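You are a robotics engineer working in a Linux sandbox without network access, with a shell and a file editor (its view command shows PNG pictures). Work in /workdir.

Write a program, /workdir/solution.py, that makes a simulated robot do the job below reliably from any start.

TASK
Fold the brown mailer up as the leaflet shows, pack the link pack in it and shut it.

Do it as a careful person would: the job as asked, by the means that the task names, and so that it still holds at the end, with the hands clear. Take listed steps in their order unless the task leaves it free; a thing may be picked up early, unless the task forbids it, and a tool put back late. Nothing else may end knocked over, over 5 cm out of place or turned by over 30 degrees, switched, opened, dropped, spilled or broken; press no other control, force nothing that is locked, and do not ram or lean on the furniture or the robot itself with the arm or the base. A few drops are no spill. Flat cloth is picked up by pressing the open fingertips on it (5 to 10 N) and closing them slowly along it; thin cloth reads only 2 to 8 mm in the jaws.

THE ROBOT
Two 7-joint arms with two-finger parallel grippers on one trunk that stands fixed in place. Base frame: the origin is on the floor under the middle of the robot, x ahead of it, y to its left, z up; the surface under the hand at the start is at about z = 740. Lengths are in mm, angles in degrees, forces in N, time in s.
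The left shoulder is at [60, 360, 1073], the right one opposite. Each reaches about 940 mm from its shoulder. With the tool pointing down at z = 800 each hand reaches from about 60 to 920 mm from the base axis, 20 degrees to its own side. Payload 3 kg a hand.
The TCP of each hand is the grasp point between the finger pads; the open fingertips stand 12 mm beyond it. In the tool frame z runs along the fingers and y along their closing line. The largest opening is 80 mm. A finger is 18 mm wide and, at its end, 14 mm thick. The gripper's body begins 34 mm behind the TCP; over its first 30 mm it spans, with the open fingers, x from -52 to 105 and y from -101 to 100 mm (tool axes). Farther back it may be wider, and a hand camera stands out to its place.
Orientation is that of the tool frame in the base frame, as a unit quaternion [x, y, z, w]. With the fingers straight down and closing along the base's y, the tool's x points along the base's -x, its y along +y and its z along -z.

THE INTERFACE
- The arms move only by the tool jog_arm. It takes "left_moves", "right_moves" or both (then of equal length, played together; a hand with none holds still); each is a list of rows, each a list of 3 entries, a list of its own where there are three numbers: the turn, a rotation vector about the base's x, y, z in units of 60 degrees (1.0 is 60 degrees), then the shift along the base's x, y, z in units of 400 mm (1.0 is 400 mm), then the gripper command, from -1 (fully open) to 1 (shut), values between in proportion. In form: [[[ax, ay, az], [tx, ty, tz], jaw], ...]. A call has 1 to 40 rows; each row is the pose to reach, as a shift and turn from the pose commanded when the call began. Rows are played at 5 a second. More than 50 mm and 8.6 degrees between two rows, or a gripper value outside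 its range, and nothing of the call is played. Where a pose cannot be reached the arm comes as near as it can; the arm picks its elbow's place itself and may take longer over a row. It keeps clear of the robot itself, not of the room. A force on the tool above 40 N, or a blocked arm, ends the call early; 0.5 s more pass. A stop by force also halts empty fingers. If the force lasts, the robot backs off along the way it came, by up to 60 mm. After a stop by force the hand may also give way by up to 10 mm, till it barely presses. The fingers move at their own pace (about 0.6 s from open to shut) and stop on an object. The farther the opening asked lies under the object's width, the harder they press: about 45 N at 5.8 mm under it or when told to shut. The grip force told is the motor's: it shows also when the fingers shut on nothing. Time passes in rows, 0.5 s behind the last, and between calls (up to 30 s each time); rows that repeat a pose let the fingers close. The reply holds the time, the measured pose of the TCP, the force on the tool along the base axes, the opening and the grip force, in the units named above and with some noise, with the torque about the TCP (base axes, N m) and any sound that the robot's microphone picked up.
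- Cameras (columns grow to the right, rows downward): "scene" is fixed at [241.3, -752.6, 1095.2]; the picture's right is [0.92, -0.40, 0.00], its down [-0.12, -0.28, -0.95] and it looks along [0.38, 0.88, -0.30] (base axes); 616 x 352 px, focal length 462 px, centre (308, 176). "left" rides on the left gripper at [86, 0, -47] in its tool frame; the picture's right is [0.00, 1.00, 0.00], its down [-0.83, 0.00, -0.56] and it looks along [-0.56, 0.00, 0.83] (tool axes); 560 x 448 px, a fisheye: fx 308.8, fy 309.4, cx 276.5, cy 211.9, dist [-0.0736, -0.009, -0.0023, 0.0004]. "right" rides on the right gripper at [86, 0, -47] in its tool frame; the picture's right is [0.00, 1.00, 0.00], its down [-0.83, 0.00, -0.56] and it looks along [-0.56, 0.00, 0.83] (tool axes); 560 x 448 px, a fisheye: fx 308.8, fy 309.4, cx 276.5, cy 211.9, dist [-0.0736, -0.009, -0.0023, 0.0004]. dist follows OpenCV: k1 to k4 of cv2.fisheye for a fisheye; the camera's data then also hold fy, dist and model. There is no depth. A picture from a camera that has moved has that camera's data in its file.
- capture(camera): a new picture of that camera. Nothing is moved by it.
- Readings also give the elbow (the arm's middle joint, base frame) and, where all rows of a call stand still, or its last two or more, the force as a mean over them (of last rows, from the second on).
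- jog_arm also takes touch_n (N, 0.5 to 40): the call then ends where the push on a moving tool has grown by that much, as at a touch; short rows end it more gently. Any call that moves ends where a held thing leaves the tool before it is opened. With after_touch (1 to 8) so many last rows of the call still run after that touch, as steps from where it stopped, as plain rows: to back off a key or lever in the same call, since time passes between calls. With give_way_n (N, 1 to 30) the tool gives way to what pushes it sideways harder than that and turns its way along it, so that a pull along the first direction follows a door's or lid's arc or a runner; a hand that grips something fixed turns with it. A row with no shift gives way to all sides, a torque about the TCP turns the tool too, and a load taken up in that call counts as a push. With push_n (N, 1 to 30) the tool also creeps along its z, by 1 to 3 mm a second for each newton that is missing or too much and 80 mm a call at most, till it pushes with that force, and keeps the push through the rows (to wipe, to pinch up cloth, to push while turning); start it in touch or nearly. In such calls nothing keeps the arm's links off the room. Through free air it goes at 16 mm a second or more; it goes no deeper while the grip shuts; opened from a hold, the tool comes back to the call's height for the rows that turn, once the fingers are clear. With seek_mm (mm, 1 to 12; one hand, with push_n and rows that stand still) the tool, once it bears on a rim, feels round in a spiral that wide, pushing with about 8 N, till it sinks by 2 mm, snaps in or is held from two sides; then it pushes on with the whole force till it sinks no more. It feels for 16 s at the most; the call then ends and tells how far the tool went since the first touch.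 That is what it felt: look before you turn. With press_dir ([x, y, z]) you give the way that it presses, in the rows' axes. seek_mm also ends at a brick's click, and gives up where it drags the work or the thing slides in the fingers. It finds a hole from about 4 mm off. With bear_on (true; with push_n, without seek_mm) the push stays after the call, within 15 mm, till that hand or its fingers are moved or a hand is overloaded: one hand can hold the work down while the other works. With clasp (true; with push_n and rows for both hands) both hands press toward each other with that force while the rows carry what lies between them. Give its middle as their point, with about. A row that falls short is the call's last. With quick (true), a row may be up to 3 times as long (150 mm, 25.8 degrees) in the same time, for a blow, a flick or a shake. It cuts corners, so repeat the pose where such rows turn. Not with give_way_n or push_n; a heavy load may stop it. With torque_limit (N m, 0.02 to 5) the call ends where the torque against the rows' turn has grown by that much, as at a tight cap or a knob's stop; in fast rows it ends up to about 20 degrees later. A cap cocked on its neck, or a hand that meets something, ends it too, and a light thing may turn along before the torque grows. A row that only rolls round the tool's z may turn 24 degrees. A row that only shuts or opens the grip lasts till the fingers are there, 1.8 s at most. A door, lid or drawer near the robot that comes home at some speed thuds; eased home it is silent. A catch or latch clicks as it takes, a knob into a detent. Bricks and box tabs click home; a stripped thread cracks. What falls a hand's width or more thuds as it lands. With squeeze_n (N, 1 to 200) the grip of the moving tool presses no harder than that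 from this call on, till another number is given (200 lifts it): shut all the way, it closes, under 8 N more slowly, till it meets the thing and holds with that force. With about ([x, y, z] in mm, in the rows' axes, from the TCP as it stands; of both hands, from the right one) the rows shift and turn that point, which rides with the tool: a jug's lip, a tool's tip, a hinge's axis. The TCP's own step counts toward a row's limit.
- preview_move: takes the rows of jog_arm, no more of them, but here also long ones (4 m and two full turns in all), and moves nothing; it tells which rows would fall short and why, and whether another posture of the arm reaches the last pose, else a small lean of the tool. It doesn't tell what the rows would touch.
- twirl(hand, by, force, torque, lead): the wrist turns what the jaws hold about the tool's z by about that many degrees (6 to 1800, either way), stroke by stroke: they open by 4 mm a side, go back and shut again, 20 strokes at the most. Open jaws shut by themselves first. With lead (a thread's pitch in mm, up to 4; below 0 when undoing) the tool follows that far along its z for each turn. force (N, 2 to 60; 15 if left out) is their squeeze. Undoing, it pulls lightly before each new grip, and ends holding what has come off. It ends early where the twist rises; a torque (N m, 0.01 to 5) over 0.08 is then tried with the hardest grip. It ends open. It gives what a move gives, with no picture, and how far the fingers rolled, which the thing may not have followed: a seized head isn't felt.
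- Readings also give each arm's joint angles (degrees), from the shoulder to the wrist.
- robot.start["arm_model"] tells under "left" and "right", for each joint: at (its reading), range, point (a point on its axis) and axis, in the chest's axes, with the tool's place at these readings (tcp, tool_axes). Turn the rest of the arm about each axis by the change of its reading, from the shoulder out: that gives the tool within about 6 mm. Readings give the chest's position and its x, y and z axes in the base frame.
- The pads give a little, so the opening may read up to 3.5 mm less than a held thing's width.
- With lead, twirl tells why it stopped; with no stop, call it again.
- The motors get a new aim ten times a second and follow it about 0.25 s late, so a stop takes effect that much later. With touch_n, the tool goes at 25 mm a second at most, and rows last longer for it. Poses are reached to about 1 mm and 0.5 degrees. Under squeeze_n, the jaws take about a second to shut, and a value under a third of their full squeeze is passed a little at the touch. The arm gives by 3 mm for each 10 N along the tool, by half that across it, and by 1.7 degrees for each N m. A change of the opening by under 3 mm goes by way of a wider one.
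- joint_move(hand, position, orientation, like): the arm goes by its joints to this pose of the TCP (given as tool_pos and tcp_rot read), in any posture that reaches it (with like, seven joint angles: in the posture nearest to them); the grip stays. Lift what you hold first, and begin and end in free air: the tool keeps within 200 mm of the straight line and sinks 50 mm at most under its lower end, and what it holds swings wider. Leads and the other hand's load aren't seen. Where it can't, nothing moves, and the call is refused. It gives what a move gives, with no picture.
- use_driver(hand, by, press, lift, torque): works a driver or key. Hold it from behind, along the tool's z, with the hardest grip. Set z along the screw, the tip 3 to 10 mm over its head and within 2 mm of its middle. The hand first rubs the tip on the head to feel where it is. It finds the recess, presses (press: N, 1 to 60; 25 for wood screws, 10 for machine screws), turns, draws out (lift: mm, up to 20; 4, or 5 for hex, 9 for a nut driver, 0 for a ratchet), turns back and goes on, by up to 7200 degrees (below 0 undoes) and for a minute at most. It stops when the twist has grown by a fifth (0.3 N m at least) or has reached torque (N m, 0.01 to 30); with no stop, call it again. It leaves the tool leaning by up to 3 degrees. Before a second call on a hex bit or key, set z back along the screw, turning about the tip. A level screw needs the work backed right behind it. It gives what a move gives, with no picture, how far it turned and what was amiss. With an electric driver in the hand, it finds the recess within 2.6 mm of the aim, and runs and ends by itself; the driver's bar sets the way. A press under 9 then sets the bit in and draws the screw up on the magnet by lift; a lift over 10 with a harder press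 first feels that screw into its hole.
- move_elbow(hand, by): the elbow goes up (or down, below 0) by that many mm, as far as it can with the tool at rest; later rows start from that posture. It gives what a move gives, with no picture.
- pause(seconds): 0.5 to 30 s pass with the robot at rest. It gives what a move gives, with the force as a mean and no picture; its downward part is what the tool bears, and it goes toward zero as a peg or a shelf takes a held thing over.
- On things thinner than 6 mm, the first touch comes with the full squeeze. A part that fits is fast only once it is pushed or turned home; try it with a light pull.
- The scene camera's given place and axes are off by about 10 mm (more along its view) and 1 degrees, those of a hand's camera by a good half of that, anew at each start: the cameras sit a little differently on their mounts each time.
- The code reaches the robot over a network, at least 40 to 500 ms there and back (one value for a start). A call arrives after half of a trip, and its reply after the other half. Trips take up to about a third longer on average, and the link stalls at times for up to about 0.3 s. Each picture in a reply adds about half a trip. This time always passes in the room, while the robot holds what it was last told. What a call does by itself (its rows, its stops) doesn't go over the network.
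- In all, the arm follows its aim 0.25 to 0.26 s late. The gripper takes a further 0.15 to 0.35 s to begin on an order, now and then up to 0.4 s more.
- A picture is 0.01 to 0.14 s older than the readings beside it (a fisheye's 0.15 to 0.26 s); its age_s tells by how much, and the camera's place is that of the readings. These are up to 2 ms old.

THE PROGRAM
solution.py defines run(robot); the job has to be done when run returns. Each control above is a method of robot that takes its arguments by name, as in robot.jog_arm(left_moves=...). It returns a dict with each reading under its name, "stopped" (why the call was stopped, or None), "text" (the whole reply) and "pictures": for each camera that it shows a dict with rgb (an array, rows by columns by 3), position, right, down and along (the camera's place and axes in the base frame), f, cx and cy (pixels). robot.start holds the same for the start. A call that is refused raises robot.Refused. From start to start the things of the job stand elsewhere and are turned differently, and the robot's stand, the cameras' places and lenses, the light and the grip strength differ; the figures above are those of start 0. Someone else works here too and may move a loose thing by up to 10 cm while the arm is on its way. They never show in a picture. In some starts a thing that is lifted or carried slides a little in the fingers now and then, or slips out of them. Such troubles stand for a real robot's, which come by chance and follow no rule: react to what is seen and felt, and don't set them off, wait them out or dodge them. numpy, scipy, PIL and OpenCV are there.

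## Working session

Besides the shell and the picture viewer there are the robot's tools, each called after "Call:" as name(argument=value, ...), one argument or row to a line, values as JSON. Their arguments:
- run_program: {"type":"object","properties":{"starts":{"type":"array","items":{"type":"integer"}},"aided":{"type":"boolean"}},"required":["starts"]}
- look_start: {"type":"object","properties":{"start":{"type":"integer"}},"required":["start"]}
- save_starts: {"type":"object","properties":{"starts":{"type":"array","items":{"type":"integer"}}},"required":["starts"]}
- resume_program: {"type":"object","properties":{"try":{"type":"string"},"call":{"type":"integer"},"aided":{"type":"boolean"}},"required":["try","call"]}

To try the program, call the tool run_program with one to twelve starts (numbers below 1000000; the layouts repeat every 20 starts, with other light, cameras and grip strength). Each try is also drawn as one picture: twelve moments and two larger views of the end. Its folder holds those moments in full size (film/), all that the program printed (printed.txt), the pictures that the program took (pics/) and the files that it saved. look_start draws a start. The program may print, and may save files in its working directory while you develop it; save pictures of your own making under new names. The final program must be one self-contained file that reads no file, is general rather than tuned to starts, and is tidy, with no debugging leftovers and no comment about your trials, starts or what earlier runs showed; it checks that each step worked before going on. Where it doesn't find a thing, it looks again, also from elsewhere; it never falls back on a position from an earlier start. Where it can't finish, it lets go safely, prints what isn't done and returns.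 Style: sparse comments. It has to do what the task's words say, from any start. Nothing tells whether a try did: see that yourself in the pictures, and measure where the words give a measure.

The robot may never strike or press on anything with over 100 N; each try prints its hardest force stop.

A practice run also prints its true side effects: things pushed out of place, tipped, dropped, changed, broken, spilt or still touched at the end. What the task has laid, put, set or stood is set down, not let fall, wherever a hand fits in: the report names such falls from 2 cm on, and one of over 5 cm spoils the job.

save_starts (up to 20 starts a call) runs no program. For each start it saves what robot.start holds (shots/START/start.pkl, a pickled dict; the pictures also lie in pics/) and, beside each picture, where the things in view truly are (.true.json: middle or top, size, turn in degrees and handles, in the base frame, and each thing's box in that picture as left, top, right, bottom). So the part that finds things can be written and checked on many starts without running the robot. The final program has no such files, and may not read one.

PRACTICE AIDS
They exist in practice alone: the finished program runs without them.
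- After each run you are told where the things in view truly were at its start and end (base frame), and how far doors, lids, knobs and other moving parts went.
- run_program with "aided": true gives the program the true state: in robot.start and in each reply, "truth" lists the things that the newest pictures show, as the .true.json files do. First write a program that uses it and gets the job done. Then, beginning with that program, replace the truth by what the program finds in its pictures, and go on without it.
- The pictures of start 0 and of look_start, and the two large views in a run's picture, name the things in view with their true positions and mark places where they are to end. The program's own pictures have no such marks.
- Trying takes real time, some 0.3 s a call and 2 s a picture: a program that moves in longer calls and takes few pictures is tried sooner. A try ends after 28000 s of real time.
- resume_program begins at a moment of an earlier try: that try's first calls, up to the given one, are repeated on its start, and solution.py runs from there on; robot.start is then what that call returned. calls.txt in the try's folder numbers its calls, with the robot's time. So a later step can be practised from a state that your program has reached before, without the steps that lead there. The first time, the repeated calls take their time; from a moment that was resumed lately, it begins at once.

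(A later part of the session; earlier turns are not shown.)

```bash
cd /workdir && sed -n 1,640p solution.py
```

```text
"""Folds the mailer, lays the link pack in it and shuts it; lengths in mm, angles in degrees, forces in N."""
import re
from collections import namedtuple
from itertools import product

import cv2
import numpy as np
from scipy.spatial import cKDTree
from scipy.spatial.transform import Rotation as Rot

TABLE = 740.0
TIP = 12.3
SIDE = {'left': 1, 'right': -1}
OTHER = {'left': 'right', 'right': 'left'}

# az: heading of the hand's camera side; lean: fingers point that way; cant: tilt along the closing line
Pose = namedtuple('Pose', 'p az lean cant w')


class Trouble(Exception):
    pass


def require(holds, otherwise):
    if not holds:
        raise Trouble(otherwise)


def vec(*a):
    return np.array(a, float)


def sin(a):
    return np.sin(np.radians(a))


def cos(a):
    return np.cos(np.radians(a))


def wrap(a):
    return (a + 180) % 360 - 180


def span(a, b, step):
    return np.linspace(a, b, int(abs(b - a) / step + 0.999) + 1)


def turn(q):
    return Rot.from_euler('ZYX', [q.az, -q.lean, 180 + q.cant], degrees=True)


def posed(p, R, near, w):
    az, lean, cant = R.as_euler('ZYX', degrees=True)
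    return Pose(p, near + wrap(az - near), -lean, wrap(cant - 180), w)


def mix(a, b, k):
    return Pose(*(u + (v - u) * k for u, v in zip(a[:4], b)), b.w)


def moved(q, d):
    return q._replace(p=q.p + d)


def raised(q, height):
    return moved(q, vec(0, 0, max(0, TABLE + height - q.p[2])))


def backed(q, by):
    return moved(q, turn(q).apply([0, 0, -by]))


def about(q, point, axis, angle):
    """The pose q turned about a line."""
    R = Rot.from_rotvec(axis * angle, degrees=True)
    return posed(point + R.apply(q.p - point), R * turn(q), q.az, q.w)


def path(a, way, step=30, swing=7):
    out = []
    for b in way:
        b = b._replace(az=a.az + wrap(b.az - a.az))
        angle = np.linalg.norm(vec(*b[1:4]) - a[1:4])
        n = max(1, int(max(np.linalg.norm(b.p - a.p) / step, angle / swing) + 0.999))
        out += [mix(a, b, k / n) for k in range(1, n + 1)]
        a = b
    return out


class Frame:
    """Axes on the table; for the mailer x runs along its front and y toward the lid."""

    def __init__(self, x, y, yaw):
        self.c, self.yaw = vec(x, y, TABLE), yaw
        self.R = vec((cos(yaw), -sin(yaw), 0), (sin(yaw), cos(yaw), 0), (0, 0, 1))

    def at(self, *p):
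        return self.c + self.dir(*p)

    def dir(self, *d):
        return vec(*d) @ self.R.T

    def local(self, p):
        return (p - self.c) @ self.R

    def pose(self, p, az, lean=0, cant=0, w=0, off=(0, 0, TIP)):
        """The pose that puts the tool's point off at p."""
        q = Pose(self.at(*p), az + self.yaw, lean, cant, w)
        return moved(q, -turn(q).apply(off))


class Room:
    """What the arms and the card have to keep clear of."""

    def __init__(self):
        self.edge = self.leaflet = self.pack = self.mailer = None
        self.outboard = {'left': 505, 'right': 700}

    def gap(self, p):
        gap = np.full(p.shape[:-1], 1e3)
        if self.leaflet:
            x, y, z = np.moveaxis(self.leaflet.local(p), -1, 0)
            gap = np.max([z * cos(54) - y * sin(54), abs(x) - 215, z - 270], axis=0)
        if self.pack:
            gap = np.minimum(gap, np.linalg.norm(np.maximum(abs(self.pack.local(p)) - (48, 26, 30), 0), axis=-1))
        return gap


class Chain:
    """Kinematics of one arm, for many postures at once."""
    HAND = np.array([(0, 0, -10), (0, 75, -65), (0, -75, -65), (0, 0, -65), (92, 0, -56), (0, 0, -140), (0, 0, -215)], float)
    RADII = vec(25, 38, 38, 50, 22, 60, 62, 75, 85, 100)

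    def __init__(self, h, start):
        m = start['arm_model'][h]
        chest, axes = vec(*start['chest position']), np.array(start['chest axes'])
        self.h, self.at = h, vec(*m['at'])
        self.points, self.tcp = chest + np.array(m['point']) @ axes, chest + vec(*m['tcp']) @ axes
        self.axes, self.tool = np.array(m['axis']) @ axes, (np.array(m['tool_axes']) @ axes).T
        self.low, self.high = np.array(m['range']).T

    def forward(self, q):
        R, t, axes, points = np.tile(np.eye(3), (len(q), 1, 1)), np.zeros((len(q), 3)), [], []
        for a, p, by in zip(self.axes, self.points, (q - self.at).T):
            axes.append(R @ a)
            points.append(R @ p + t)
            R = R @ Rot.from_rotvec(np.outer(by, a), degrees=True).as_matrix()
            t = points[-1] - R @ p
        return R @ self.tcp + t, R @ self.tool, np.stack(axes, 1), np.stack(points, 1)

    def strain(self, q):
        return abs(2 * q - self.low - self.high) / (self.high - self.low)

    def solve(self, q, pose, rounds, free=1):
        """Least joint motion toward the pose, as the arm makes it in a jog; also gives what is left."""
        for _ in range(rounds):
            p, R, axes, points = self.forward(q)
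            e = np.c_[(pose.p - p) / 300, (turn(pose) * Rot.from_matrix(R).inv()).as_rotvec()]
            left = np.linalg.norm(e, axis=1, keepdims=True)
            J = np.concatenate([np.cross(axes, p[:, None] - points) / 300, axes], 2)
            WJ = J * (free / (1 + 20 * self.strain(q) ** 12))[..., None]
            e = e * 0.4 / np.maximum(left, 0.4)
            step = WJ @ np.linalg.solve(J.transpose(0, 2, 1) @ WJ + 1e-4 * np.eye(6), e[..., None])
            q = np.clip(q + np.degrees(step[..., 0]), self.low, self.high)
        return q, left[:, 0]

    def balls(self, q):
        p, R, _, points = self.forward(q)
        elbow, wrist = points[:, 3], points[:, 5]
        return np.concatenate([p[:, None] + self.HAND @ R.transpose(0, 2, 1), np.stack([wrist, (wrist + elbow) / 2, elbow], 1)], 1)

    def room_left(self, c, room):
        return (np.minimum(room.gap(c), room.outboard[self.h] - c[..., 1] * SIDE[self.h]) - self.RADII).min(1)

    def cost(self, q, room):
        elbow = self.forward(q)[3][:, 3, 1] * SIDE[self.h]
        return ((self.strain(q) ** 8).sum(1) + (np.maximum(25 - q[:, 5], 0) / 25) ** 2 + ((elbow - 335 + 25 * SIDE[self.h]) / 200) ** 2
                + np.maximum(3 - self.room_left(self.balls(q), room), 0))

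    def posture(self, way, room):
        """The posture at the first pose from which the whole way is easiest, with its cost and all postures on the way."""
        x, y = (way[0].p - self.points[0])[:2]
        bearing = -SIDE[self.h] * np.degrees(np.arctan2(y, x))
        q = np.array([(bearing - c, 25, c, 125, e, 45, g) for c in (-30, -15, 0, 15, 30, 45) for e in (-70, 0, 70) for g in (-150, -45, 60)])
        q, left = self.solve(q, way[0], 25, vec(1, 1, 0, 1, 1, 1, 1))
        cost, trail = self.cost(q, room) + 1e3 * left, [q]
        for pose in path(way[0], way[1:], 50, 14):
            q, left = self.solve(q, pose, 4)
            cost = np.maximum(cost, self.cost(q, room) + 1e3 * left)
            trail.append(q)
        return cost.min(), np.array(trail)[:, cost.argmin()]


class Arms:
    def __init__(self, robot):
        self.robot, self.r, self.room, self.heard = robot, robot.start, Room(), ''
        self.cmd, self.holds = {}, dict.fromkeys(SIDE)
        self.chain = {h: Chain(h, robot.start) for h in SIDE}
        for h in SIDE:
            self.sync(h)

    def place(self, h):
        return vec(*self.r[h + '_tool_pos'])

    def point(self, h, off=(0, 0, TIP)):
        return self.place(h) + Rot.from_quat(self.r[h + '_tcp_rot']).apply(off)

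    def force(self, h):
        return vec(*self.r[h + '_ft_force'])

    def width(self, h):
        return self.r[h + '_grip_width']

    def joints(self, h):
        return vec(*self.r[h + '_joint angles'])

    def sync(self, h):
        az, w = (self.cmd[h].az, self.cmd[h].w) if h in self.cmd else (180, self.width(h))
        self.cmd[h] = posed(self.place(h), Rot.from_quat(self.r[h + '_tcp_rot']), az, w)

    def call(self, name, **kw):
        try:
            self.r = getattr(self.robot, name)(**kw)
        except self.robot.Refused as why:
            raise Trouble('a move was refused: %s' % why)
        self.heard += ' '.join(re.findall(r'heard:.*', self.r['text']))
        return self.r['stopped']

    def rows(self, h, poses):
        a = self.cmd[h]
        back, last, out = turn(a).inv(), np.zeros(3), []
        for b in poses:
            v = (turn(b) * back).as_rotvec(degrees=True)
            last = min(v, v * (1 - 360 / max(np.linalg.norm(v), 1e-6)), key=lambda u: np.linalg.norm(u - last))
            out.append([(last / 60).tolist(), ((b.p - a.p) / 400).tolist(), float(np.clip(1 - b.w / 40, -1, 1))])
        return out

    def play(self, h, poses, **kw):
        """Tells whether the rows ended at the touch that was asked for."""
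        while poses:
            stopped = self.call('jog_arm', **{h + '_moves': self.rows(h, poses[:40])}, **kw)
            self.cmd[h], done = poses[:40][-1], 40
            if stopped:
                self.sync(h)
                if 'as was asked' in stopped:
                    return True
                # A flap that springs out of the jaws also counts as a thing leaving them.
                require('left the tool' in stopped and not any(self.holds[g] for g in SIDE if g + ' hand' in stopped), stopped)
                done = int((re.findall(r'row (\d+)', stopped) or [40])[0])
            poses = poses[done:]
        return False

    def go(self, h, *way, step=30, swing=7, **kw):
        *rows, before, last = self.cmd[h], *path(self.cmd[h], way, step, swing)
        braking = (0.6, 0.9) if np.linalg.norm(last.p - before.p) > 12 else ()
        touched = self.play(h, [*rows, before, *[mix(before, last, k) for k in braking], last][1:], **kw)
        if np.linalg.norm(self.place(h) - self.cmd[h].p) > 7 + np.linalg.norm(self.force(h)) / 2:
            self.sync(h)
            raise Trouble('the %s arm fell short' % h)
        return touched

    def shift(self, h, d, **kw):
        return self.go(h, moved(self.cmd[h], d), **kw)

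    def grip(self, h, w, **kw):
        self.play(h, [self.cmd[h]._replace(w=w)], **kw)

    def stay(self, h, n=3, **kw):
        self.play(h, [self.cmd[h]] * n, **kw)

    def rise(self, h, height):
        """Goes straight up, but not so far that the elbow would swing out against the wall."""
        pose, arm, q, rows = self.cmd[h], self.chain[h], self.joints(h)[None], []
        if pose.p[2] > TABLE + height - 1:
            return
        for row in path(pose, [raised(pose, min(height, pose.p[2] - TABLE + 15)), raised(pose, height)], 25):
            before, q = arm.room_left(arm.balls(q), self.room), arm.solve(q, row, 4)[0]
            if arm.room_left(arm.balls(q), self.room) < min(before, 0):
                break
            rows.append(row)
        self.play(h, rows)
        self.sync(h)

    def cost(self, h, way):
        return self.chain[h].posture(way, self.room)[0]

    def routes(self, h, goal):
        """Ways through joint space to the goal, each with one stop at most; the clearest come first."""
        arm, q = self.chain[h], self.joints(h)
        rng = np.random.default_rng(0)
        stops = q + rng.uniform(0.2, 0.8, (240, 1)) * (goal - q) + rng.normal(0, 1, (240, 7)) * rng.uniform(2, 22, (240, 1))
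        stops = np.clip([(q + goal) / 2, *stops], arm.low + 12, arm.high - 12)
        stops[0] = (q + goal) / 2
        legs = np.stack([np.linspace(q, stops, 12), np.linspace(stops, goal, 12)]).transpose(2, 0, 1, 3)
        c = arm.balls(legs.reshape(-1, 7))
        other = self.chain[OTHER[h]].balls(self.joints(OTHER[h])[None])[0]
        gaps = [np.linalg.norm(c[:, :, None] - other, axis=-1) - arm.RADII, c[..., 2:] - TABLE - 35]
        if self.room.mailer is not None:
            gaps.append(cKDTree(self.room.mailer).query(c)[0][..., None] - 15)
        gap = np.minimum((np.concatenate(gaps, 2).min(2) - arm.RADII).min(1), arm.room_left(c, self.room) + 15)
        tcp = c[:, 0].reshape(-1, 2, 12, 3)
        ends = tcp[:, :, :1], tcp[:, :, -1:]
        bow = np.linalg.norm(tcp - np.linspace(*ends, 12)[:, :, :, 0].transpose(1, 2, 0, 3), axis=-1)
        sag = np.minimum(*ends)[..., 2] - tcp[..., 2]
        faults = np.maximum([35 - gap.reshape(bow.shape), bow - 170, sag - 35], 0) ** 2
        costs = faults.sum((0, 2, 3)) / 20 + np.linalg.norm(np.diff(legs, axis=2), axis=-1).sum((1, 2))
        costs[0] -= 15
        return [[stops[i], goal] if i else [goal] for i in np.argsort(costs)[:4]]

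    def fly(self, h, *way, height=130):
        """Goes by the joints to the first pose or above it, in the posture that suits the whole way."""
        cost, trail = self.chain[h].posture((raised(way[0], height), *way), self.room)
        require(cost < 8, 'the %s arm cannot reach' % h)
        self.rise(h, height)
        for route in self.routes(h, trail[0]):
            try:
                for q in route:
                    p, R = self.chain[h].forward(q[None])[:2]
                    stopped = self.call('joint_move', hand=h, position=p[0].tolist(), orientation=Rot.from_matrix(R[0]).as_quat().tolist(), like=q.tolist())
                    self.sync(h)
                    if stopped:
                        break
            except Trouble:
                continue
            return require(not stopped, stopped)
        raise Trouble('the %s arm finds no way' % h)

    def park(self, h, height=170):
        rest = Pose(vec(440, 340 * SIDE[h] - 30, TABLE + 290), 180, 15, 0, 0)
        if np.linalg.norm(self.place(h) - rest.p) > 10:
            self.fly(h, rest, height=height)

    def bear(self, h, force, way=(0, 0, -1)):
        require(self.shift(h, vec(0, 0, -15), touch_n=3, step=2), 'the %s hand found nothing to bear on' % h)
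        self.stay(h, 5, push_n=force, bear_on=True, press_dir=(way / np.linalg.norm(way)).tolist())
        self.sync(h)

    def let_go(self, h, w=36, back=45):
        self.holds[h] = None
        self.grip(h, w)
        self.play(h, path(self.cmd[h], [backed(self.cmd[h], back)], 15))
        self.sync(h)


def blank_panels():
    """Name: parent, a point of the crease, the crease's direction, outline."""
    def both(half):
        return half + [(-x, y) for x, y in half[::-1]]
    panels = {'base': (None, (0, 0), (0, 0), both([(83.3, -51.5), (83.3, 51.5)])),
              'front': ('base', (0, -51.5), (-1, 0), both([(80, -89.5), (80, -51.5)])),
              'back': ('base', (0, 51.5), (1, 0), both([(80, 51.5), (80, 99.4)])),
              'lid': ('back', (0, 99.4), (1, 0), both([(72, 99.4), (72, 199)])),
              'tuck': ('lid', (0, 199), (1, 0), both([(67, 199), (67, 221), (64, 231), (57, 238), (47, 241)]))}
    ear = [(80, 54.3), (123, 54.3), (127, 58), (127, 81), (103, 95), (80, 97)]
    for h, s in SIDE.items():
        for name, parent, outline in (
                ('back ear', 'back', ear), ('front ear', 'front', [(x, -y) for x, y in ear]),
                ('outer', 'base', [(83.3, -53), (131.3, -53), (131.3, 53), (83.3, 53)]),
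                ('top', h + ' outer', [(131.3, -49), (138.1, -49), (138.1, 49), (131.3, 49)]),
                ('inner', h + ' top', [(138.1, -49), (184, -46), (184, 46), (138.1, 49)]),
                ('wing', 'lid', [(72, 102), (80, 104), (92, 113), (111, 143), (111, 179), (72, 191)])):
            panels[h + ' ' + name] = parent, (-s * outline[0][0], 0), (0, s), [(-s * x, y) for x, y in outline]
        panels[h + ' of notch'] = 'front', (0, 0), (0, 0), [(-s * x, y) for x, y in ((80, -80), (80, -99.5), (11, -99.5), (1, -80))]
    return panels


PANELS = blank_panels()


def frame_of(state):
    return Frame(state['x'], state['y'], state['yaw'])


def mailer_faces(state):
    """Both faces of every panel, in the base frame."""
    B = frame_of(state)
    frames, faces = {None: (B.R, B.at(0, 0, 1.5))}, []
    for name, (parent, point, axis, outline) in PANELS.items():
        R, t = frames[parent]
        fold = R @ cv2.Rodrigues(vec(*axis, 0) * np.radians(state.get(name, 0)))[0]
        frames[name] = fold, t + (R - fold)[:, :2] @ point
        middle = outline @ fold.T[:2] + frames[name][1]
        faces += [middle + 1.5 * fold[:, 2], middle - 1.5 * fold[:, 2]]
    return faces


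def mailer_points(state):
    faces = mailer_faces(state)[::2]
    return np.vstack([np.linspace(f, np.roll(f, 1, 0), 3, endpoint=False).reshape(-1, 3) for f in faces] + [f.mean(0) for f in faces])


def pack_faces(state):
    low = frame_of(state).at(*[(x, y, state.get('z', 0)) for x, y in ((-47.5, -26), (47.5, -26), (47.5, 26), (-47.5, 26))])
    top = low + (0, 0, 30)
    return [top] + [np.array([low[i - 1], low[i], top[i], top[i - 1]]) for i in range(4)]


def grown(mask, by):
    if by < 0:
        return ~grown(~mask, -by)
    return cv2.distanceTransform((~mask).astype(np.uint8), cv2.DIST_L2, 5) < by + 0.5


def patches(mask, least):
    _, label, stats, _ = cv2.connectedComponentsWithStats(mask.astype(np.uint8))
    return mask & (stats[:, 4] > least)[label]


def tints(rgb):
    log = np.log(cv2.GaussianBlur(rgb.astype(np.float32), (0, 0), 0.8) + 4)
    return log[..., 0] - log[..., 2], log[..., 1] - (log[..., 0] + log[..., 2]) / 2, log[..., 1]


class Camera:
    """A hand camera, with the mat's colour as it sees it and the error of its mount."""

    def __init__(self, picture):
        warm, green, light = tints(picture['rgb'])
        lit = light > 3.2
        mat = lit & (warm < np.percentile(warm[lit], 5) + 0.2)
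        self.warm, self.green, self.light = (np.median(t[mat]) for t in (warm, green, light))
        self.mount = np.zeros(7)


class View:
    """One picture as rays: to the rim of a thing, to the thing itself and to the ground beside it."""

    def __init__(self, camera, picture, leaflet):
        self.camera, self.picture = camera, picture
        warm, green, light = tints(picture['rgb'])
        warm, green, lit = warm - camera.warm, green - camera.green, light > 2.7
        self.mat = patches(grown(grown(lit & (warm < 0.24) & (green > -0.12), -2), 2), 1500)
        self.paper = grown(grown((warm > 0.42) & (warm < 0.87) & (green > -0.1) & (light > camera.light), -2), 2)
        card = lit & (warm > 0.87) & (green > -0.1)
        rays, kind = self.samples(card, self.mat, warm - 0.55)
        # The leaflet's drawings are as brown as the card.
        sure = (kind < 1) | (leaflet.local(self.on_table(rays))[:, 1] < -5 if leaflet else True)
        self.card = rays[sure], kind[sure]
        self.pack = self.samples(grown(grown(grown(green < -0.24, -1), 12), -11), self.mat | card, -0.2 - green)

    def samples(self, mask, ground, level):
        count, label, stats, _ = cv2.connectedComponentsWithStats(grown(grown(mask, -1), 1).astype(np.uint8))
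        beside = np.bincount(label[grown(ground, 3)], minlength=count)
        mask = ((beside > 25) & (stats[:, 4] > 200) & (np.arange(count) > 0))[label]
        ground = ground & ~mask
        near, rim = grown(mask, 3) & grown(ground, 3), []
        for du, dv in ((1, 0), (0, 1)):
            beyond = np.roll(level, (-dv, -du), (0, 1))
            v, u = np.nonzero((near & (level * beyond < 0))[:-2, :-2])
            rim.append(np.c_[u, v] + np.outer(level[v, u] / (level - beyond)[v, u], (du, dv)))
        sets = np.vstack(rim), np.argwhere(grown(mask, -2))[:, ::-1], np.argwhere(grown(ground, -2) & grown(mask, 90))[:, ::-1]
        sets = [s[np.random.default_rng(0).permutation(len(s))[:n]] for s, n in zip(sets, (600, 200, 400))]
        return self.rays(np.vstack(sets)), np.repeat((0, 1, -1), [len(s) for s in sets])

    def rays(self, pixels):
        p = self.picture
        d = (pixels - (p['cx'], p['cy'])) / (p['f'], p['fy'])
        r = np.linalg.norm(d, axis=1) + 1e-9
        a = np.linspace(0, 1.4, 500)
        a = np.interp(r, a * np.polyval([*p['dist'][::-1], 1], a * a), a)
        return np.c_[d * (np.sin(a) / r)[:, None], np.cos(a)]

    def eye(self):
        p, mount = self.picture, self.camera.mount
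        R = np.c_[p['right'], p['down'], p['along']]
        return p['position'] + R @ mount[:3], R @ cv2.Rodrigues(np.radians(mount[3:6]))[0]

    def on_table(self, rays, height=0):
        place, R = self.eye()
        rays = rays @ R.T
        return place + rays * (TABLE + height - place[2]) / np.minimum(rays[:, 2:], -0.01)

    def misfit(self, thing, faces):
        """How many pixels each ray lies on the wrong side of the faces' outline; close faces count less."""
        (rays, kind), (place, R) = getattr(self, thing), self.eye()
        sizes = np.array([len(f) for f in faces])
        first, corners = np.cumsum(sizes) - sizes, (np.vstack(faces) - place) @ R
        after = np.arange(len(corners)) + 1
        after[first + sizes - 1] = first
        n = np.cross(corners, corners[after])
        middles = np.repeat(np.add.reduceat(corners, first) / sizes[:, None], sizes, 0)
        trust = np.clip(np.linalg.norm(middles, axis=1) / 250, 0.3, 1)
        n /= np.copysign(np.linalg.norm(n, axis=1) / trust, -np.sum(n * middles, 1))[:, None]
        out = np.maximum.reduceat(n @ rays.T, first).min(0) * self.picture['f'] - self.camera.mount[6]
        return np.where(kind, np.maximum(out * kind - 1, 0), out)


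FACES = {'card': mailer_faces, 'pack': pack_faces}


def settle(errors, doubt, scales):
    """Robust least squares for a change that is expected to be within doubt."""
    x = np.zeros(len(doubt))
    for scale in scales:
        e = errors(x * doubt)
        J = np.array([errors((x + d) * doubt) - e for d in np.diag(0.02 / doubt)]).T * doubt / 0.02
        weighted = J.T / (1 + (e / scale) ** 2) / (3 * scale) ** 2
        x -= np.linalg.solve(weighted @ J + np.eye(len(x)), weighted @ e + x)
    return x * doubt


def all_errors(thing, views, state):
    faces = FACES[thing](state)
    return np.concatenate([v.misfit(thing, faces) for v in views])


def fit(thing, views, state, doubt, scales=(16, 12, 8, 6, 4, 3, 2, 1.5, 1, 1, 1)):
    """The state nearby that explains the views best; doubt names the numbers that may change."""
    def changed(by):
        return {**state, **{k: state.get(k, 0) + d for k, d in zip(doubt, by)}}
    return changed(settle(lambda by: all_errors(thing, views, changed(by)), vec(*doubt.values()), scales))


def mismatch(thing, views, state):
    errors = all_errors(thing, views, state)
    return np.mean(np.minimum(abs(errors) / 5, 1) ** 2) if len(errors) > 300 else 1


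def search(thing, views, state):
    """Finds the thing, folded as in state, wherever it lies and however it is turned."""
    seen = np.vstack([v.on_table(rays[kind > 0], 10) for v in views for rays, kind in [getattr(v, thing)]])
    seen = seen[np.all(abs(seen[:, :2] - (550, 0)) < (450, 650), axis=1)]
    require(len(seen) > 50, 'the %s is not in sight' % thing)
    guesses = []
    for yaw in range(-180, 180, 12):
        guess = {**state, 'x': 0, 'y': 0, 'yaw': yaw}
        guess['x'], guess['y'], _ = seen.mean(0) - np.vstack(FACES[thing](guess)).mean(0)
        guesses.append(fit(thing, views, guess, dict(x=100, y=100, yaw=20), (60, 60, 40, 30, 20, 14, 10, 7, 5)))
    best = min(guesses, key=lambda g: mismatch(thing, views, g))
    return fit(thing, views, best, dict(x=30, y=30, yaw=15))


def calibrate(views, state):
    """Finds the errors of the cameras' mounts from several views of the flat blank."""
    cameras = list(dict.fromkeys(v.camera for v in views))

    def placed(by):
        for camera, mount in zip(cameras, by[3:].reshape(-1, 7)):
            camera.mount = mount
        return {**state, **{k: state[k] + d for k, d in zip(('x', 'y', 'yaw'), by)}}
    doubt = vec(30, 30, 10, *(8, 8, 8, 1, 1, 1, 0.5) * len(cameras))
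    return placed(settle(lambda by: all_errors('card', views, placed(by)), doubt, (10, 6, 4, 3, 2, 1, 1, 0.7, 0.7, 0.7)))


def measure_room(room, views):
    """The table's near edge, the wall beside it and the line on which the leaflet stands."""
    def spots(v, mask):
        return v.on_table(v.rays(np.argwhere(mask)[:, ::-1]))[:, :2]
    mat = np.vstack([spots(v, grown(v.mat, -2))[::7] for v in views])
    mat = mat[np.all(abs(mat - (550, 0)) < (450, 650), axis=1)]
    room.edge = np.percentile(mat[abs(mat[:, 1]) < 300, 0], 0.2) - 5
    room.outboard['left'] = np.percentile(mat[:, 1], 99.9) + 100
    rim = np.vstack([spots(v, v.paper & grown(v.mat, 3)) for v in views])
    rim = rim[(abs(rim[:, 0] - room.edge - 390) < 190) & (abs(rim[:, 1]) < 390)]
    lines = [(a, abs(rim @ (cos(a), sin(a)) - d) < 4) for a in range(-30, 31) for d in range(450, 1000, 3)]
    a, on = max(lines, key=lambda line: line[1].sum())
    if on.sum() > 150:
        along = np.percentile(rim[on] @ (-sin(a), cos(a)), (2, 98)).mean()
        room.leaflet = Frame(*np.mean(rim[on] @ (cos(a), sin(a))) * vec(cos(a), sin(a)) + along * vec(-sin(a), cos(a)), a - 90)


def view_pose(target, az, lean, far):
    q = Pose(vec(0, 0, 0), az, lean, 0, 0)
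    return moved(q, target - turn(q).apply(vec(86, 0, -47) + far * vec(-sin(26), 0, cos(26))))


class Sight:
    """Where the mailer and the pack lie and how the mailer is folded, as the hand cameras show it."""
    PLACE = dict(x=15, y=15, yaw=6)
    FITS = 0.12

    def __init__(self, A):
        self.A, self.cameras, self.state, self.options = A, {}, None, {}

    def frame(self):
        return frame_of(self.state)

    def note(self, changes):
        self.state = {**(self.state or {}), **changes}
        self.A.room.mailer = mailer_points(self.state)

    def view(self, h):
        picture = self.A.robot.capture(camera=h)['pictures'][h]
        if h not in self.cameras:
            self.cameras[h] = Camera(picture)
        return View(self.cameras[h], picture, self.A.room.leaflet)

    def overview(self, attempt):
        x, y = ((440, 210), (520, 160), (400, 270))[attempt % 3]
        for h in SIDE:
            self.A.fly(h, Pose(vec(x, y * SIDE[h], TABLE + 370), 180, 22, 0, 0), height=290)
        return [self.view(h) for h in SIDE]

    def expect(self, options):
        """Names the creases now in work, each with its angle in every outcome that is to be told apart."""
        self.options = options

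    def outcomes(self):
        return [self.state] + [{**self.state, **dict(zip(self.options, angles))} for angles in zip(*self.options.values())]

    def read(self, views, guesses):
        """The first guess stands unless the views speak clearly against it."""
        walls = {k: 2 for k, on in (('front', 'front'), ('back', 'back'), ('lid', 'back')) if guesses[0][on] > 60}
        firm, best, least = {**self.PLACE, **walls}, None, self.FITS
        loose = {**self.PLACE, **dict.fromkeys(walls, 6), **dict.fromkeys(self.options, 15)}
        for guess, doubt, handicap in [(guesses[0], firm, 0), (guesses[0], loose, 0.006)] + [(g, loose, 0.012) for g in guesses[1:]]:
            if handicap < least:
                state = fit('card', views, guess, doubt, (16, 10, 6, 4, 3, 2, 1.5, 1, 1))
                score = mismatch('card', views, state) + handicap
                if score < least:
                    best, least = state, score
        return best

    def look(self, expected={}):
        """Looks from where the hands are; the mailer has to lie about where it was believed to."""
        self.note(expected)
        views, before = [self.view(h) for h in SIDE], self.frame()
        state = self.read(views, self.outcomes())
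        require(state, 'the mailer does not look as it should')
        self.note(state)
        B = self.frame()
        require(np.linalg.norm(B.c - before.c) < 15 and abs(wrap(B.yaw - before.yaw)) < 7, 'the mailer has moved')
        return B

    def find(self, attempt):
        """Looks over the whole table."""
        views = self.overview(attempt)
        state = self.read(views, self.outcomes()) or self.read(views, [search('card', views, g) for g in self.outcomes()])
        require(state, 'the mailer is not to be made out')
        self.note(state)
        self.find_pack(views)

    def find_pack(self, views, z=0):
        """Notes the pack's place, if the views show it."""
        if sum(np.sum(v.pack[1] == 0) for v in views) > 80:
            state = search('pack', views, {'z': z})
            if mismatch('pack', views, state) < self.FITS:
                self.A.room.pack = frame_of(state)
                return self.A.room.pack
```

```bash
cd /workdir && sed -n 640,960p solution.py
```

```text
                return self.A.room.pack

    def held_pack(self, h, z):
        """How far the pack, carried at the height z, lies from the middle of the jaws, and how far it has sunk."""
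        views, q = [self.view(h)], self.A.cmd[h]
        state = fit('pack', views, dict(x=q.p[0], y=q.p[1], yaw=q.az, z=z), dict(x=15, y=15, yaw=3, z=6))
        require(mismatch('pack', views, state) < self.FITS, 'the pack hangs askew')
        return (frame_of(state).c - q.p) * (1, 1, 0), z - state['z']


UPRIGHT = 82
EDGE = (9, 0, TIP)
LID = vec(51.5, 49.4)
LIFT_FOR_LID, LIFT_FOR_SIDE = (30, 48), (20, 33)


def survey(A, S, attempt):
    S.cameras = {}
    views = S.overview(attempt)
    state = search('card', views, dict.fromkeys(PANELS, 0))
    require(mismatch('card', views, state) < 0.25, 'the blank is not to be made out')
    measure_room(A.room, views)
    A.park('right')
    middle = np.clip(frame_of(state).at(0, 50, 0), (0, -40, 0), (520, 40, TABLE))
    for h in SIDE:
        for swing in (50, 150):
            A.fly(h, view_pose(middle, 180 - swing * SIDE[h], 22, 300))
            views.append(S.view(h))
        A.park(h)
    state = calibrate(views, state)
    require(max(mismatch('card', [v], state) for v in views) < 0.06, 'the views of the blank disagree')
    measure_room(A.room, views)
    require(S.find_pack(views), 'the pack is not in sight')
    S.note(state)


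def wall_point(a, r, s):
    """y and z of a point on the outside of the front (s=-1) or back wall, raised by a."""
    return s * (51.5 + r * cos(a) + 1.5 * sin(a)), 1.5 + r * sin(a) - 1.5 * cos(a)


def front_poses(B, x, k):
    """Holder, lifter and pusher for the front wall; k is 1 with the lifter's camera over the blank."""
    def lift(y, z):
        return B.pose((x, y, z), 90 * k, -k, off=(9 * k, 0, TIP))

    def push(a):
        lean = np.interp(a, (22, 48), (20, 42)) if k > 0 else 20
        if a < 90 - lean:
            return raised(B.pose((x, *wall_point(a, 48, -1)), 90 * k, k * lean, off=(9 * k, 0, TIP - 13)), 17.5)
        return B.pose((x, *wall_point(a, 37, -1)), 90 * k, k * lean, off=(9 * k * np.clip((180 - lean - a) / 8, -1, 1), 0, TIP))
    way = [lift(-125, 130), lift(-105, 0), lift(-70, 40), push(25), push(90), push(155)]
    return B.pose((-x, 22, 10), -90, 42, w=80, off=(-9, 0, TIP)), lift, push, way


def front_plans(A, B):
    plans = []
    for h, x, k in product(SIDE, (25, -25), (1, -1)):
        g, (hold, _, _, way) = OTHER[h], front_poses(B, x, k)
        cost, trail = A.chain[h].posture(way, A.room)
        other, held = A.chain[g].posture([raised(hold, 130), hold], A.room)
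        apart = np.linalg.norm(A.chain[h].balls(trail)[:, 5:, None] - A.chain[g].balls(held[-1:])[:, None, 5:], axis=-1)
        apart = (apart - Chain.RADII[5:] - Chain.RADII[5:, None]).min()
        plans.append((cost + other + max(40 - apart, 0) / 20 + max(-apart, 0) / 10, h, x, k))
    plans.sort()
    return [plan[1:] for plan in plans if plan[0] < plans[0][0] + 1.5]


def prise(A, h, inward, radius, force, angle):
    """Presses the fingertip against the edge of a flat panel and takes the edge up by friction."""
    step = inward * 8
    for _ in range(9):
        A.shift(h, step, step=1.2)
        A.stay(h)
        push, sink = -A.force(h) @ inward, A.force(h)[2]
        if push > force - 2:
            break
        step = inward * min(force - push, 7) / 2.2 + vec(0, 0, np.clip(0.3 * (sink - 1), -0.5, 1) if push > 3 else 0)
    else:
        raise Trouble('the edge gives no hold')
    give = force / 2.1
    A.go(h, *[moved(A.cmd[h], inward * (radius - give) * (1 - cos(a)) + vec(0, 0, (radius - 0.85 * give) * sin(a))) for a in span(0, angle, 2)])


def overbend(A, B, h, s, pose, goal):
    """Presses a wall on until it really lies at goal, and eases off; it springs back to about upright."""
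    a = 154
    for _ in range(6):
        A.go(h, pose(a), step=1.5)
        A.stay(h)
        edges = [B.local(A.point(h, (e, 0, TIP))) for e in (-9, 9)]
        bent = max(np.degrees(np.arctan2(z - 1.5, s * y - 51.5) + 1.5 / np.hypot(z - 1.5, s * y - 51.5)) for _, y, z in edges)
        if bent > goal - 1 or np.linalg.norm(A.force(h)) > 27:
            break
        a += min(0.9 * (goal - bent), 5)
    A.go(h, *map(pose, span(146, 72, 3)))


def raise_front(A, S, attempt):
    S.expect({'front': (0, 30, 60, 87)})
    if S.state['front'] > UPRIGHT:
        return
    plans = front_plans(A, S.frame())
    h, x, k = plans[attempt // 2 % len(plans)]
    g, (hold, _, _, way) = OTHER[h], front_poses(S.frame(), x, k)
    A.park(h)
    A.fly(g, hold)
    A.fly(h, *way)
    hold, lift, _, _ = front_poses(S.look(), x, k)
    A.go(g, raised(hold, 60), hold)
    A.go(h, lift(-125, 60))
    began = S.state['front']
    flat = began < 14
    if flat:
        A.go(h, lift(-112, 20), lift(-105, 3))
        require(A.shift(h, vec(0, 0, -6), touch_n=1.5, step=0.3), 'the table is not to be felt')
        A.shift(h, vec(0, 0, 0.7))
    # The holder draws the blank toward the lifter, so that it does not slide away from it.
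    A.bear(g, 29, S.frame().dir(0, -0.45, -1))
    B = S.look()
    if flat:
        prise(A, h, B.dir(0, 1, 0), 48, 23, 56)
        A.shift(h, B.dir(0, -45, 0), step=6)
        B = S.look({'front': 27})
        require(S.state['front'] > 14, 'the front wall slipped off the finger')
    push, first = front_poses(B, x, k)[2], max(S.state['front'] - 8, 14)
    A.go(h, moved(push(first), B.dir(0, -15, 0)), *map(push, span(first, 143, 4.5)))
    overbend(A, B, h, -1, push, 153.5 + 3 * (began > 65))
    A.park(h)
    A.park(g)
    S.look({'front': 87, 'left front ear': -28, 'right front ear': -28})
    require(S.state['front'] > UPRIGHT, 'the front wall does not stay up')


def station(room, worker=None):
    """Where the mailer is to lie for work on the back wall, or on the side of the worker."""
    if worker:
        yaw, near, reach = -90, room.edge + 80, 335 if worker == 'left' else 205
        needs = [(x, 232, 30) for x in range(-270, 271, 20)]
    else:
        yaw, near, reach = 180, room.edge + 176, 215
        needs = [(-199 if abs(y) < 70 else -135, y, 0) for y in range(-140, 450, 20)]
    y = min(-75, room.pack.c[1] - 55 - reach) if room.pack else -75
    places = [Frame(x, y, yaw) for x in span(max(near + 10, 480), near, 4)]
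    return next((F for F in places if room.gap(F.at(*needs)).min() > 0), places[-1])


def between(stops):
    """Frames through the stops, each a place of the blank's middle and a yaw."""
    frames = []
    for a, b in zip(stops, stops[1:]):
        n = int(max(np.linalg.norm((b - a)[:2]) / 20, abs(b[2] - a[2]) / 5)) + 1
        frames += [Frame(x + 50 * sin(yaw), y - 50 * cos(yaw), yaw) for x, y, yaw in np.linspace(a, b, n + 1)[bool(frames):]]
    return frames


def slide_way(room, state, goal):
    """A way for the mailer over the table that keeps clear of the leaflet and the pack."""
    B = frame_of(state)
    rim = B.local(mailer_points(state))
    a, b = vec(*B.at(0, 50, 0)[:2], B.yaw), vec(*goal.at(0, 50, 0)[:2], B.yaw + wrap(goal.yaw - B.yaw))
    spots = product(span(room.edge + 70, 600, 35), span(-280, 40, 40))
    ways = [between([a, b])] + [between([a, vec(x, y, a[2]), vec(x, y, b[2]), b]) for x, y in spots]
    return min(ways, key=lambda way: len(way) + np.sum(np.maximum(18 - room.gap(np.array([F.at(*rim) for F in way])).min(1), 0) ** 2) / 8)


def tilted(q, B, tilt, height):
    """The pose in which a hand that holds the front wall has the mailer lifted off the table."""
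    return moved(about(q, B.at(0, -51.5, 0), B.dir(1, 0, 0), tilt), vec(0, 0, height))


def take_front(A, S, h, goal, x=0, azs=(180, 0), lean=0, lift=(0, 0)):
    """Takes the mailer by its front wall and slides it to the goal."""
    def pinch(F, az, w=0):
        return about(F.pose((x, -51.5, 22 + lean / 5), az, lean, w=w), F.at(0, -51.5, 1.5), F.dir(1, 0, 0), tilt)

    def way(az):
        last = pinch(goal, az)
        return [*[pinch(F, az) for F in frames[:-1:3]], last, tilted(last, goal, *lift), last, raised(last, 170)]
    tilt = np.clip(90 - S.state['front'], 2, 6)
    A.park(OTHER[h])
    frames = slide_way(A.room, S.state, goal)
    az = min(azs, key=lambda az: A.cost(h, way(az)))
    A.fly(h, moved(backed(pinch(frames[0], az), 60), frames[0].dir(0, -25, 0)), *way(az))
    first = pinch(S.look(), az, 36)
    A.go(h, backed(first, 45), first, step=15)
    A.grip(h, 0, squeeze_n=45)
    require(1 < A.width(h) < 6, 'the front wall is not in the jaws')
    A.holds[h] = 'front wall'
    A.go(h, *[pinch(F, az) for F in frames[1:]])
    require(A.width(h) > 1, 'the front wall slipped out')
    S.look({'x': goal.c[0], 'y': goal.c[1], 'yaw': goal.yaw})


def slip_under(A, B, h, outside, inside, lift):
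    """The other hand lifts the mailer by its front wall and lays it down on this hand's fingertips."""
    g = OTHER[h]
    low = A.cmd[g]
    A.go(h, outside)
    A.go(g, tilted(low, B, *lift), step=5, swing=3)
    A.go(h, inside, step=10)
    A.go(g, low, step=5, swing=3)
    require(A.width(g) > 1, 'the front wall slipped out')


def raise_back(A, S, attempt):
    """The lid lies to the right, and is the lever by which the right hand brings the back wall up."""
    def under(a, r, lean):
        y, z = wall_point(a, r, 1)
        off = 9 * abs(sin(a + lean))
        return B.pose((0, y + off * sin(a), z - off * cos(a)), -90, lean)

    def low(y, z=17, lean=50):
        return B.pose((0, y, z), -90, lean, off=EDGE)

    def press(a):
        return under(a, np.interp(a, (135, 146), (46, 48)), np.interp(a, (105, 135), (68, 50)))

    def hold_base():
        A.fly('left', moved(base(), B.dir(0, -20, 0)), base(), height=90)
        A.go('left', raised(base(), 70), base())
        A.bear('left', 20)

    def base():
        return B.pose((0, -15, 12), -90, w=60)
    S.expect({'back': (0, 30, 60, 88), 'lid': (0, 0, 0, 0)})
    if S.state['back'] > UPRIGHT:
        return
    take_front(A, S, 'left', station(A.room), lift=LIFT_FOR_LID)
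    B, began = S.frame(), S.state['back']
    A.fly('right', low(285), low(234), under(80, 154, 58), low(157, 48, 70), press(140))
    if began < 12:
        slip_under(A, B, 'right', low(275), low(234), LIFT_FOR_LID)
    A.let_go('left')
    if began < 25:
        hold_base()
        B = S.look({'back': max(began, 4), 'lid': 3})
        if began < 12:
            require(S.state['back'] + 0.7 * S.state['lid'] > 3, 'the lid is not on the fingers')
            A.go('right', *[under(a, 180, 50) for a in (15, 25, 35, 42)], under(25, 180, 55), step=10)
        else:
            A.go('right', low(275, 22, 58))
        A.go('right', under(14, 178, 58), under(14, 150, 58), *[under(a, 150 + a / 20, 58) for a in span(20, 80, 10)], step=10)
        A.go('right', under(55, 154, 60), under(35, 154, 64), step=10)
    else:
        A.go('right', B.pose((0, 285, 40), -90, 68))
    A.go('right', B.pose((0, 200, 40), -90, 68), B.pose((0, 157, 42), -90, 70), step=10)
    flap = B.pose((164, 0, 10), 0, -13, w=56)
    A.fly('left', flap, height=90)
    A.go('left', raised(flap, 60), flap)
    A.bear('left', 28)
    B = S.look({'back': max(began, 32), 'lid': 0})
    A.go('right', *[under(a, 114, 70) for a in span(40, 100, 15)], under(110, 100, 70), under(118, 70, 65), under(124, 46, 60), press(140), step=10)
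    overbend(A, B, 'right', 1, press, 154.5 + 3 * (began > 65))
    A.shift('right', B.dir(0, 60, 0))
    A.park('right')
    A.park('left')
    S.look({'back': 88, 'lid': 0, 'left back ear': -20, 'right back ear': -20})
    require(S.state['back'] > UPRIGHT, 'the back wall does not stay up')


def hold_for(A, S, worker):
    """The other hand holds the mailer where the worker has room at its side."""
    g = OTHER[worker]
    if not A.holds[g]:
        if A.holds[worker]:
            A.let_go(worker)
        take_front(A, S, g, station(A.room, worker), -48 * SIDE[g], (90 - 90 * SIDE[g],), 28, LIFT_FOR_SIDE)


def from_side(B, h, x, y, z, lean, w=0, off=(0, 0, TIP)):
    """A pose of a hand that comes from its own side; x counts toward that side."""
    return B.pose((-SIDE[h] * x, y, z), 90 - 90 * SIDE[h], lean, w=w, off=off)


def inspect(A, S, h, expected):
    A.fly(h, view_pose(S.frame().at(-100 * SIDE[h], 0, 0), -90 * SIDE[h], 50, 290))
    return S.look(expected)


def fold_ears(A, S, attempt, h):
    """The inner finger goes round each ear and squeezes it against the wall that carries it."""
    def pose(end, x, inside):
        return from_side(B, h, x, end * (73 - inside), 34, 68, 32)
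    ears = h + ' back ear', h + ' front ear'
    S.expect(dict(zip(ears, ((-20, 93, -20, 93), (-28, -28, 91, 91)))))
    hold_for(A, S, h)
    B = S.frame()
    A.fly(h, pose(1, 150, -40), pose(1, 66, 13), pose(-1, 150, -40), pose(-1, 66, 20), height=100)
    B = S.look()
    for end, deep in ((1, 13), (-1, 20)):
        A.go(h, pose(end, 150, -40), pose(end, 114, -40), step=15)
        A.go(h, *[pose(end, x, inside) for x, inside in ((118, -10), (113, 9), (99, 23), (86, 27), (80, deep), (66, deep))], step=5)
        A.grip(h, 9)
        A.stay(h)
        A.grip(h, 32)
        A.go(h, pose(end, 80, deep), pose(end, 150, 15), step=15)
    # Folding its ear has pushed the back wall outward.
    A.go(h, pose(1, 160, -45), pose(1, 72, -45), step=20)
    A.go(h, pose(1, 72, -9), step=6)
    A.go(h, pose(1, 72, -20), step=2)
    A.go(h, pose(1, 100, -40), pose(1, 170, -40), step=20)
    inspect(A, S, h, dict.fromkeys(ears, 92))
    require(min(S.state[ear] for ear in ears) > 50, 'an ear still stands out')


def astride(B, h, x, z, cant=0, w=30):
    """Fingers to both sides of a side wall; the outer pad's tip lies at x, z."""
    return B.pose((-SIDE[h] * x, -3, z), -90, 0, SIDE[h] * cant, w, off=(0, SIDE[h] * w / 2, TIP))


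def seat(A, B, h):
    """Squeezes the double wall shut and presses on its top until the tab clicks into its slot."""
    def pressed_home():
        A.stay(h, 8, push_n=26)
        home = B.local(A.point(h))[2] < 5.2
        if not home:
            A.play(h, [moved(A.cmd[h], vec(0, 0, z)) for z in (3, 6, 8)])
        A.sync(h)
        return home
    A.heard = ''
```

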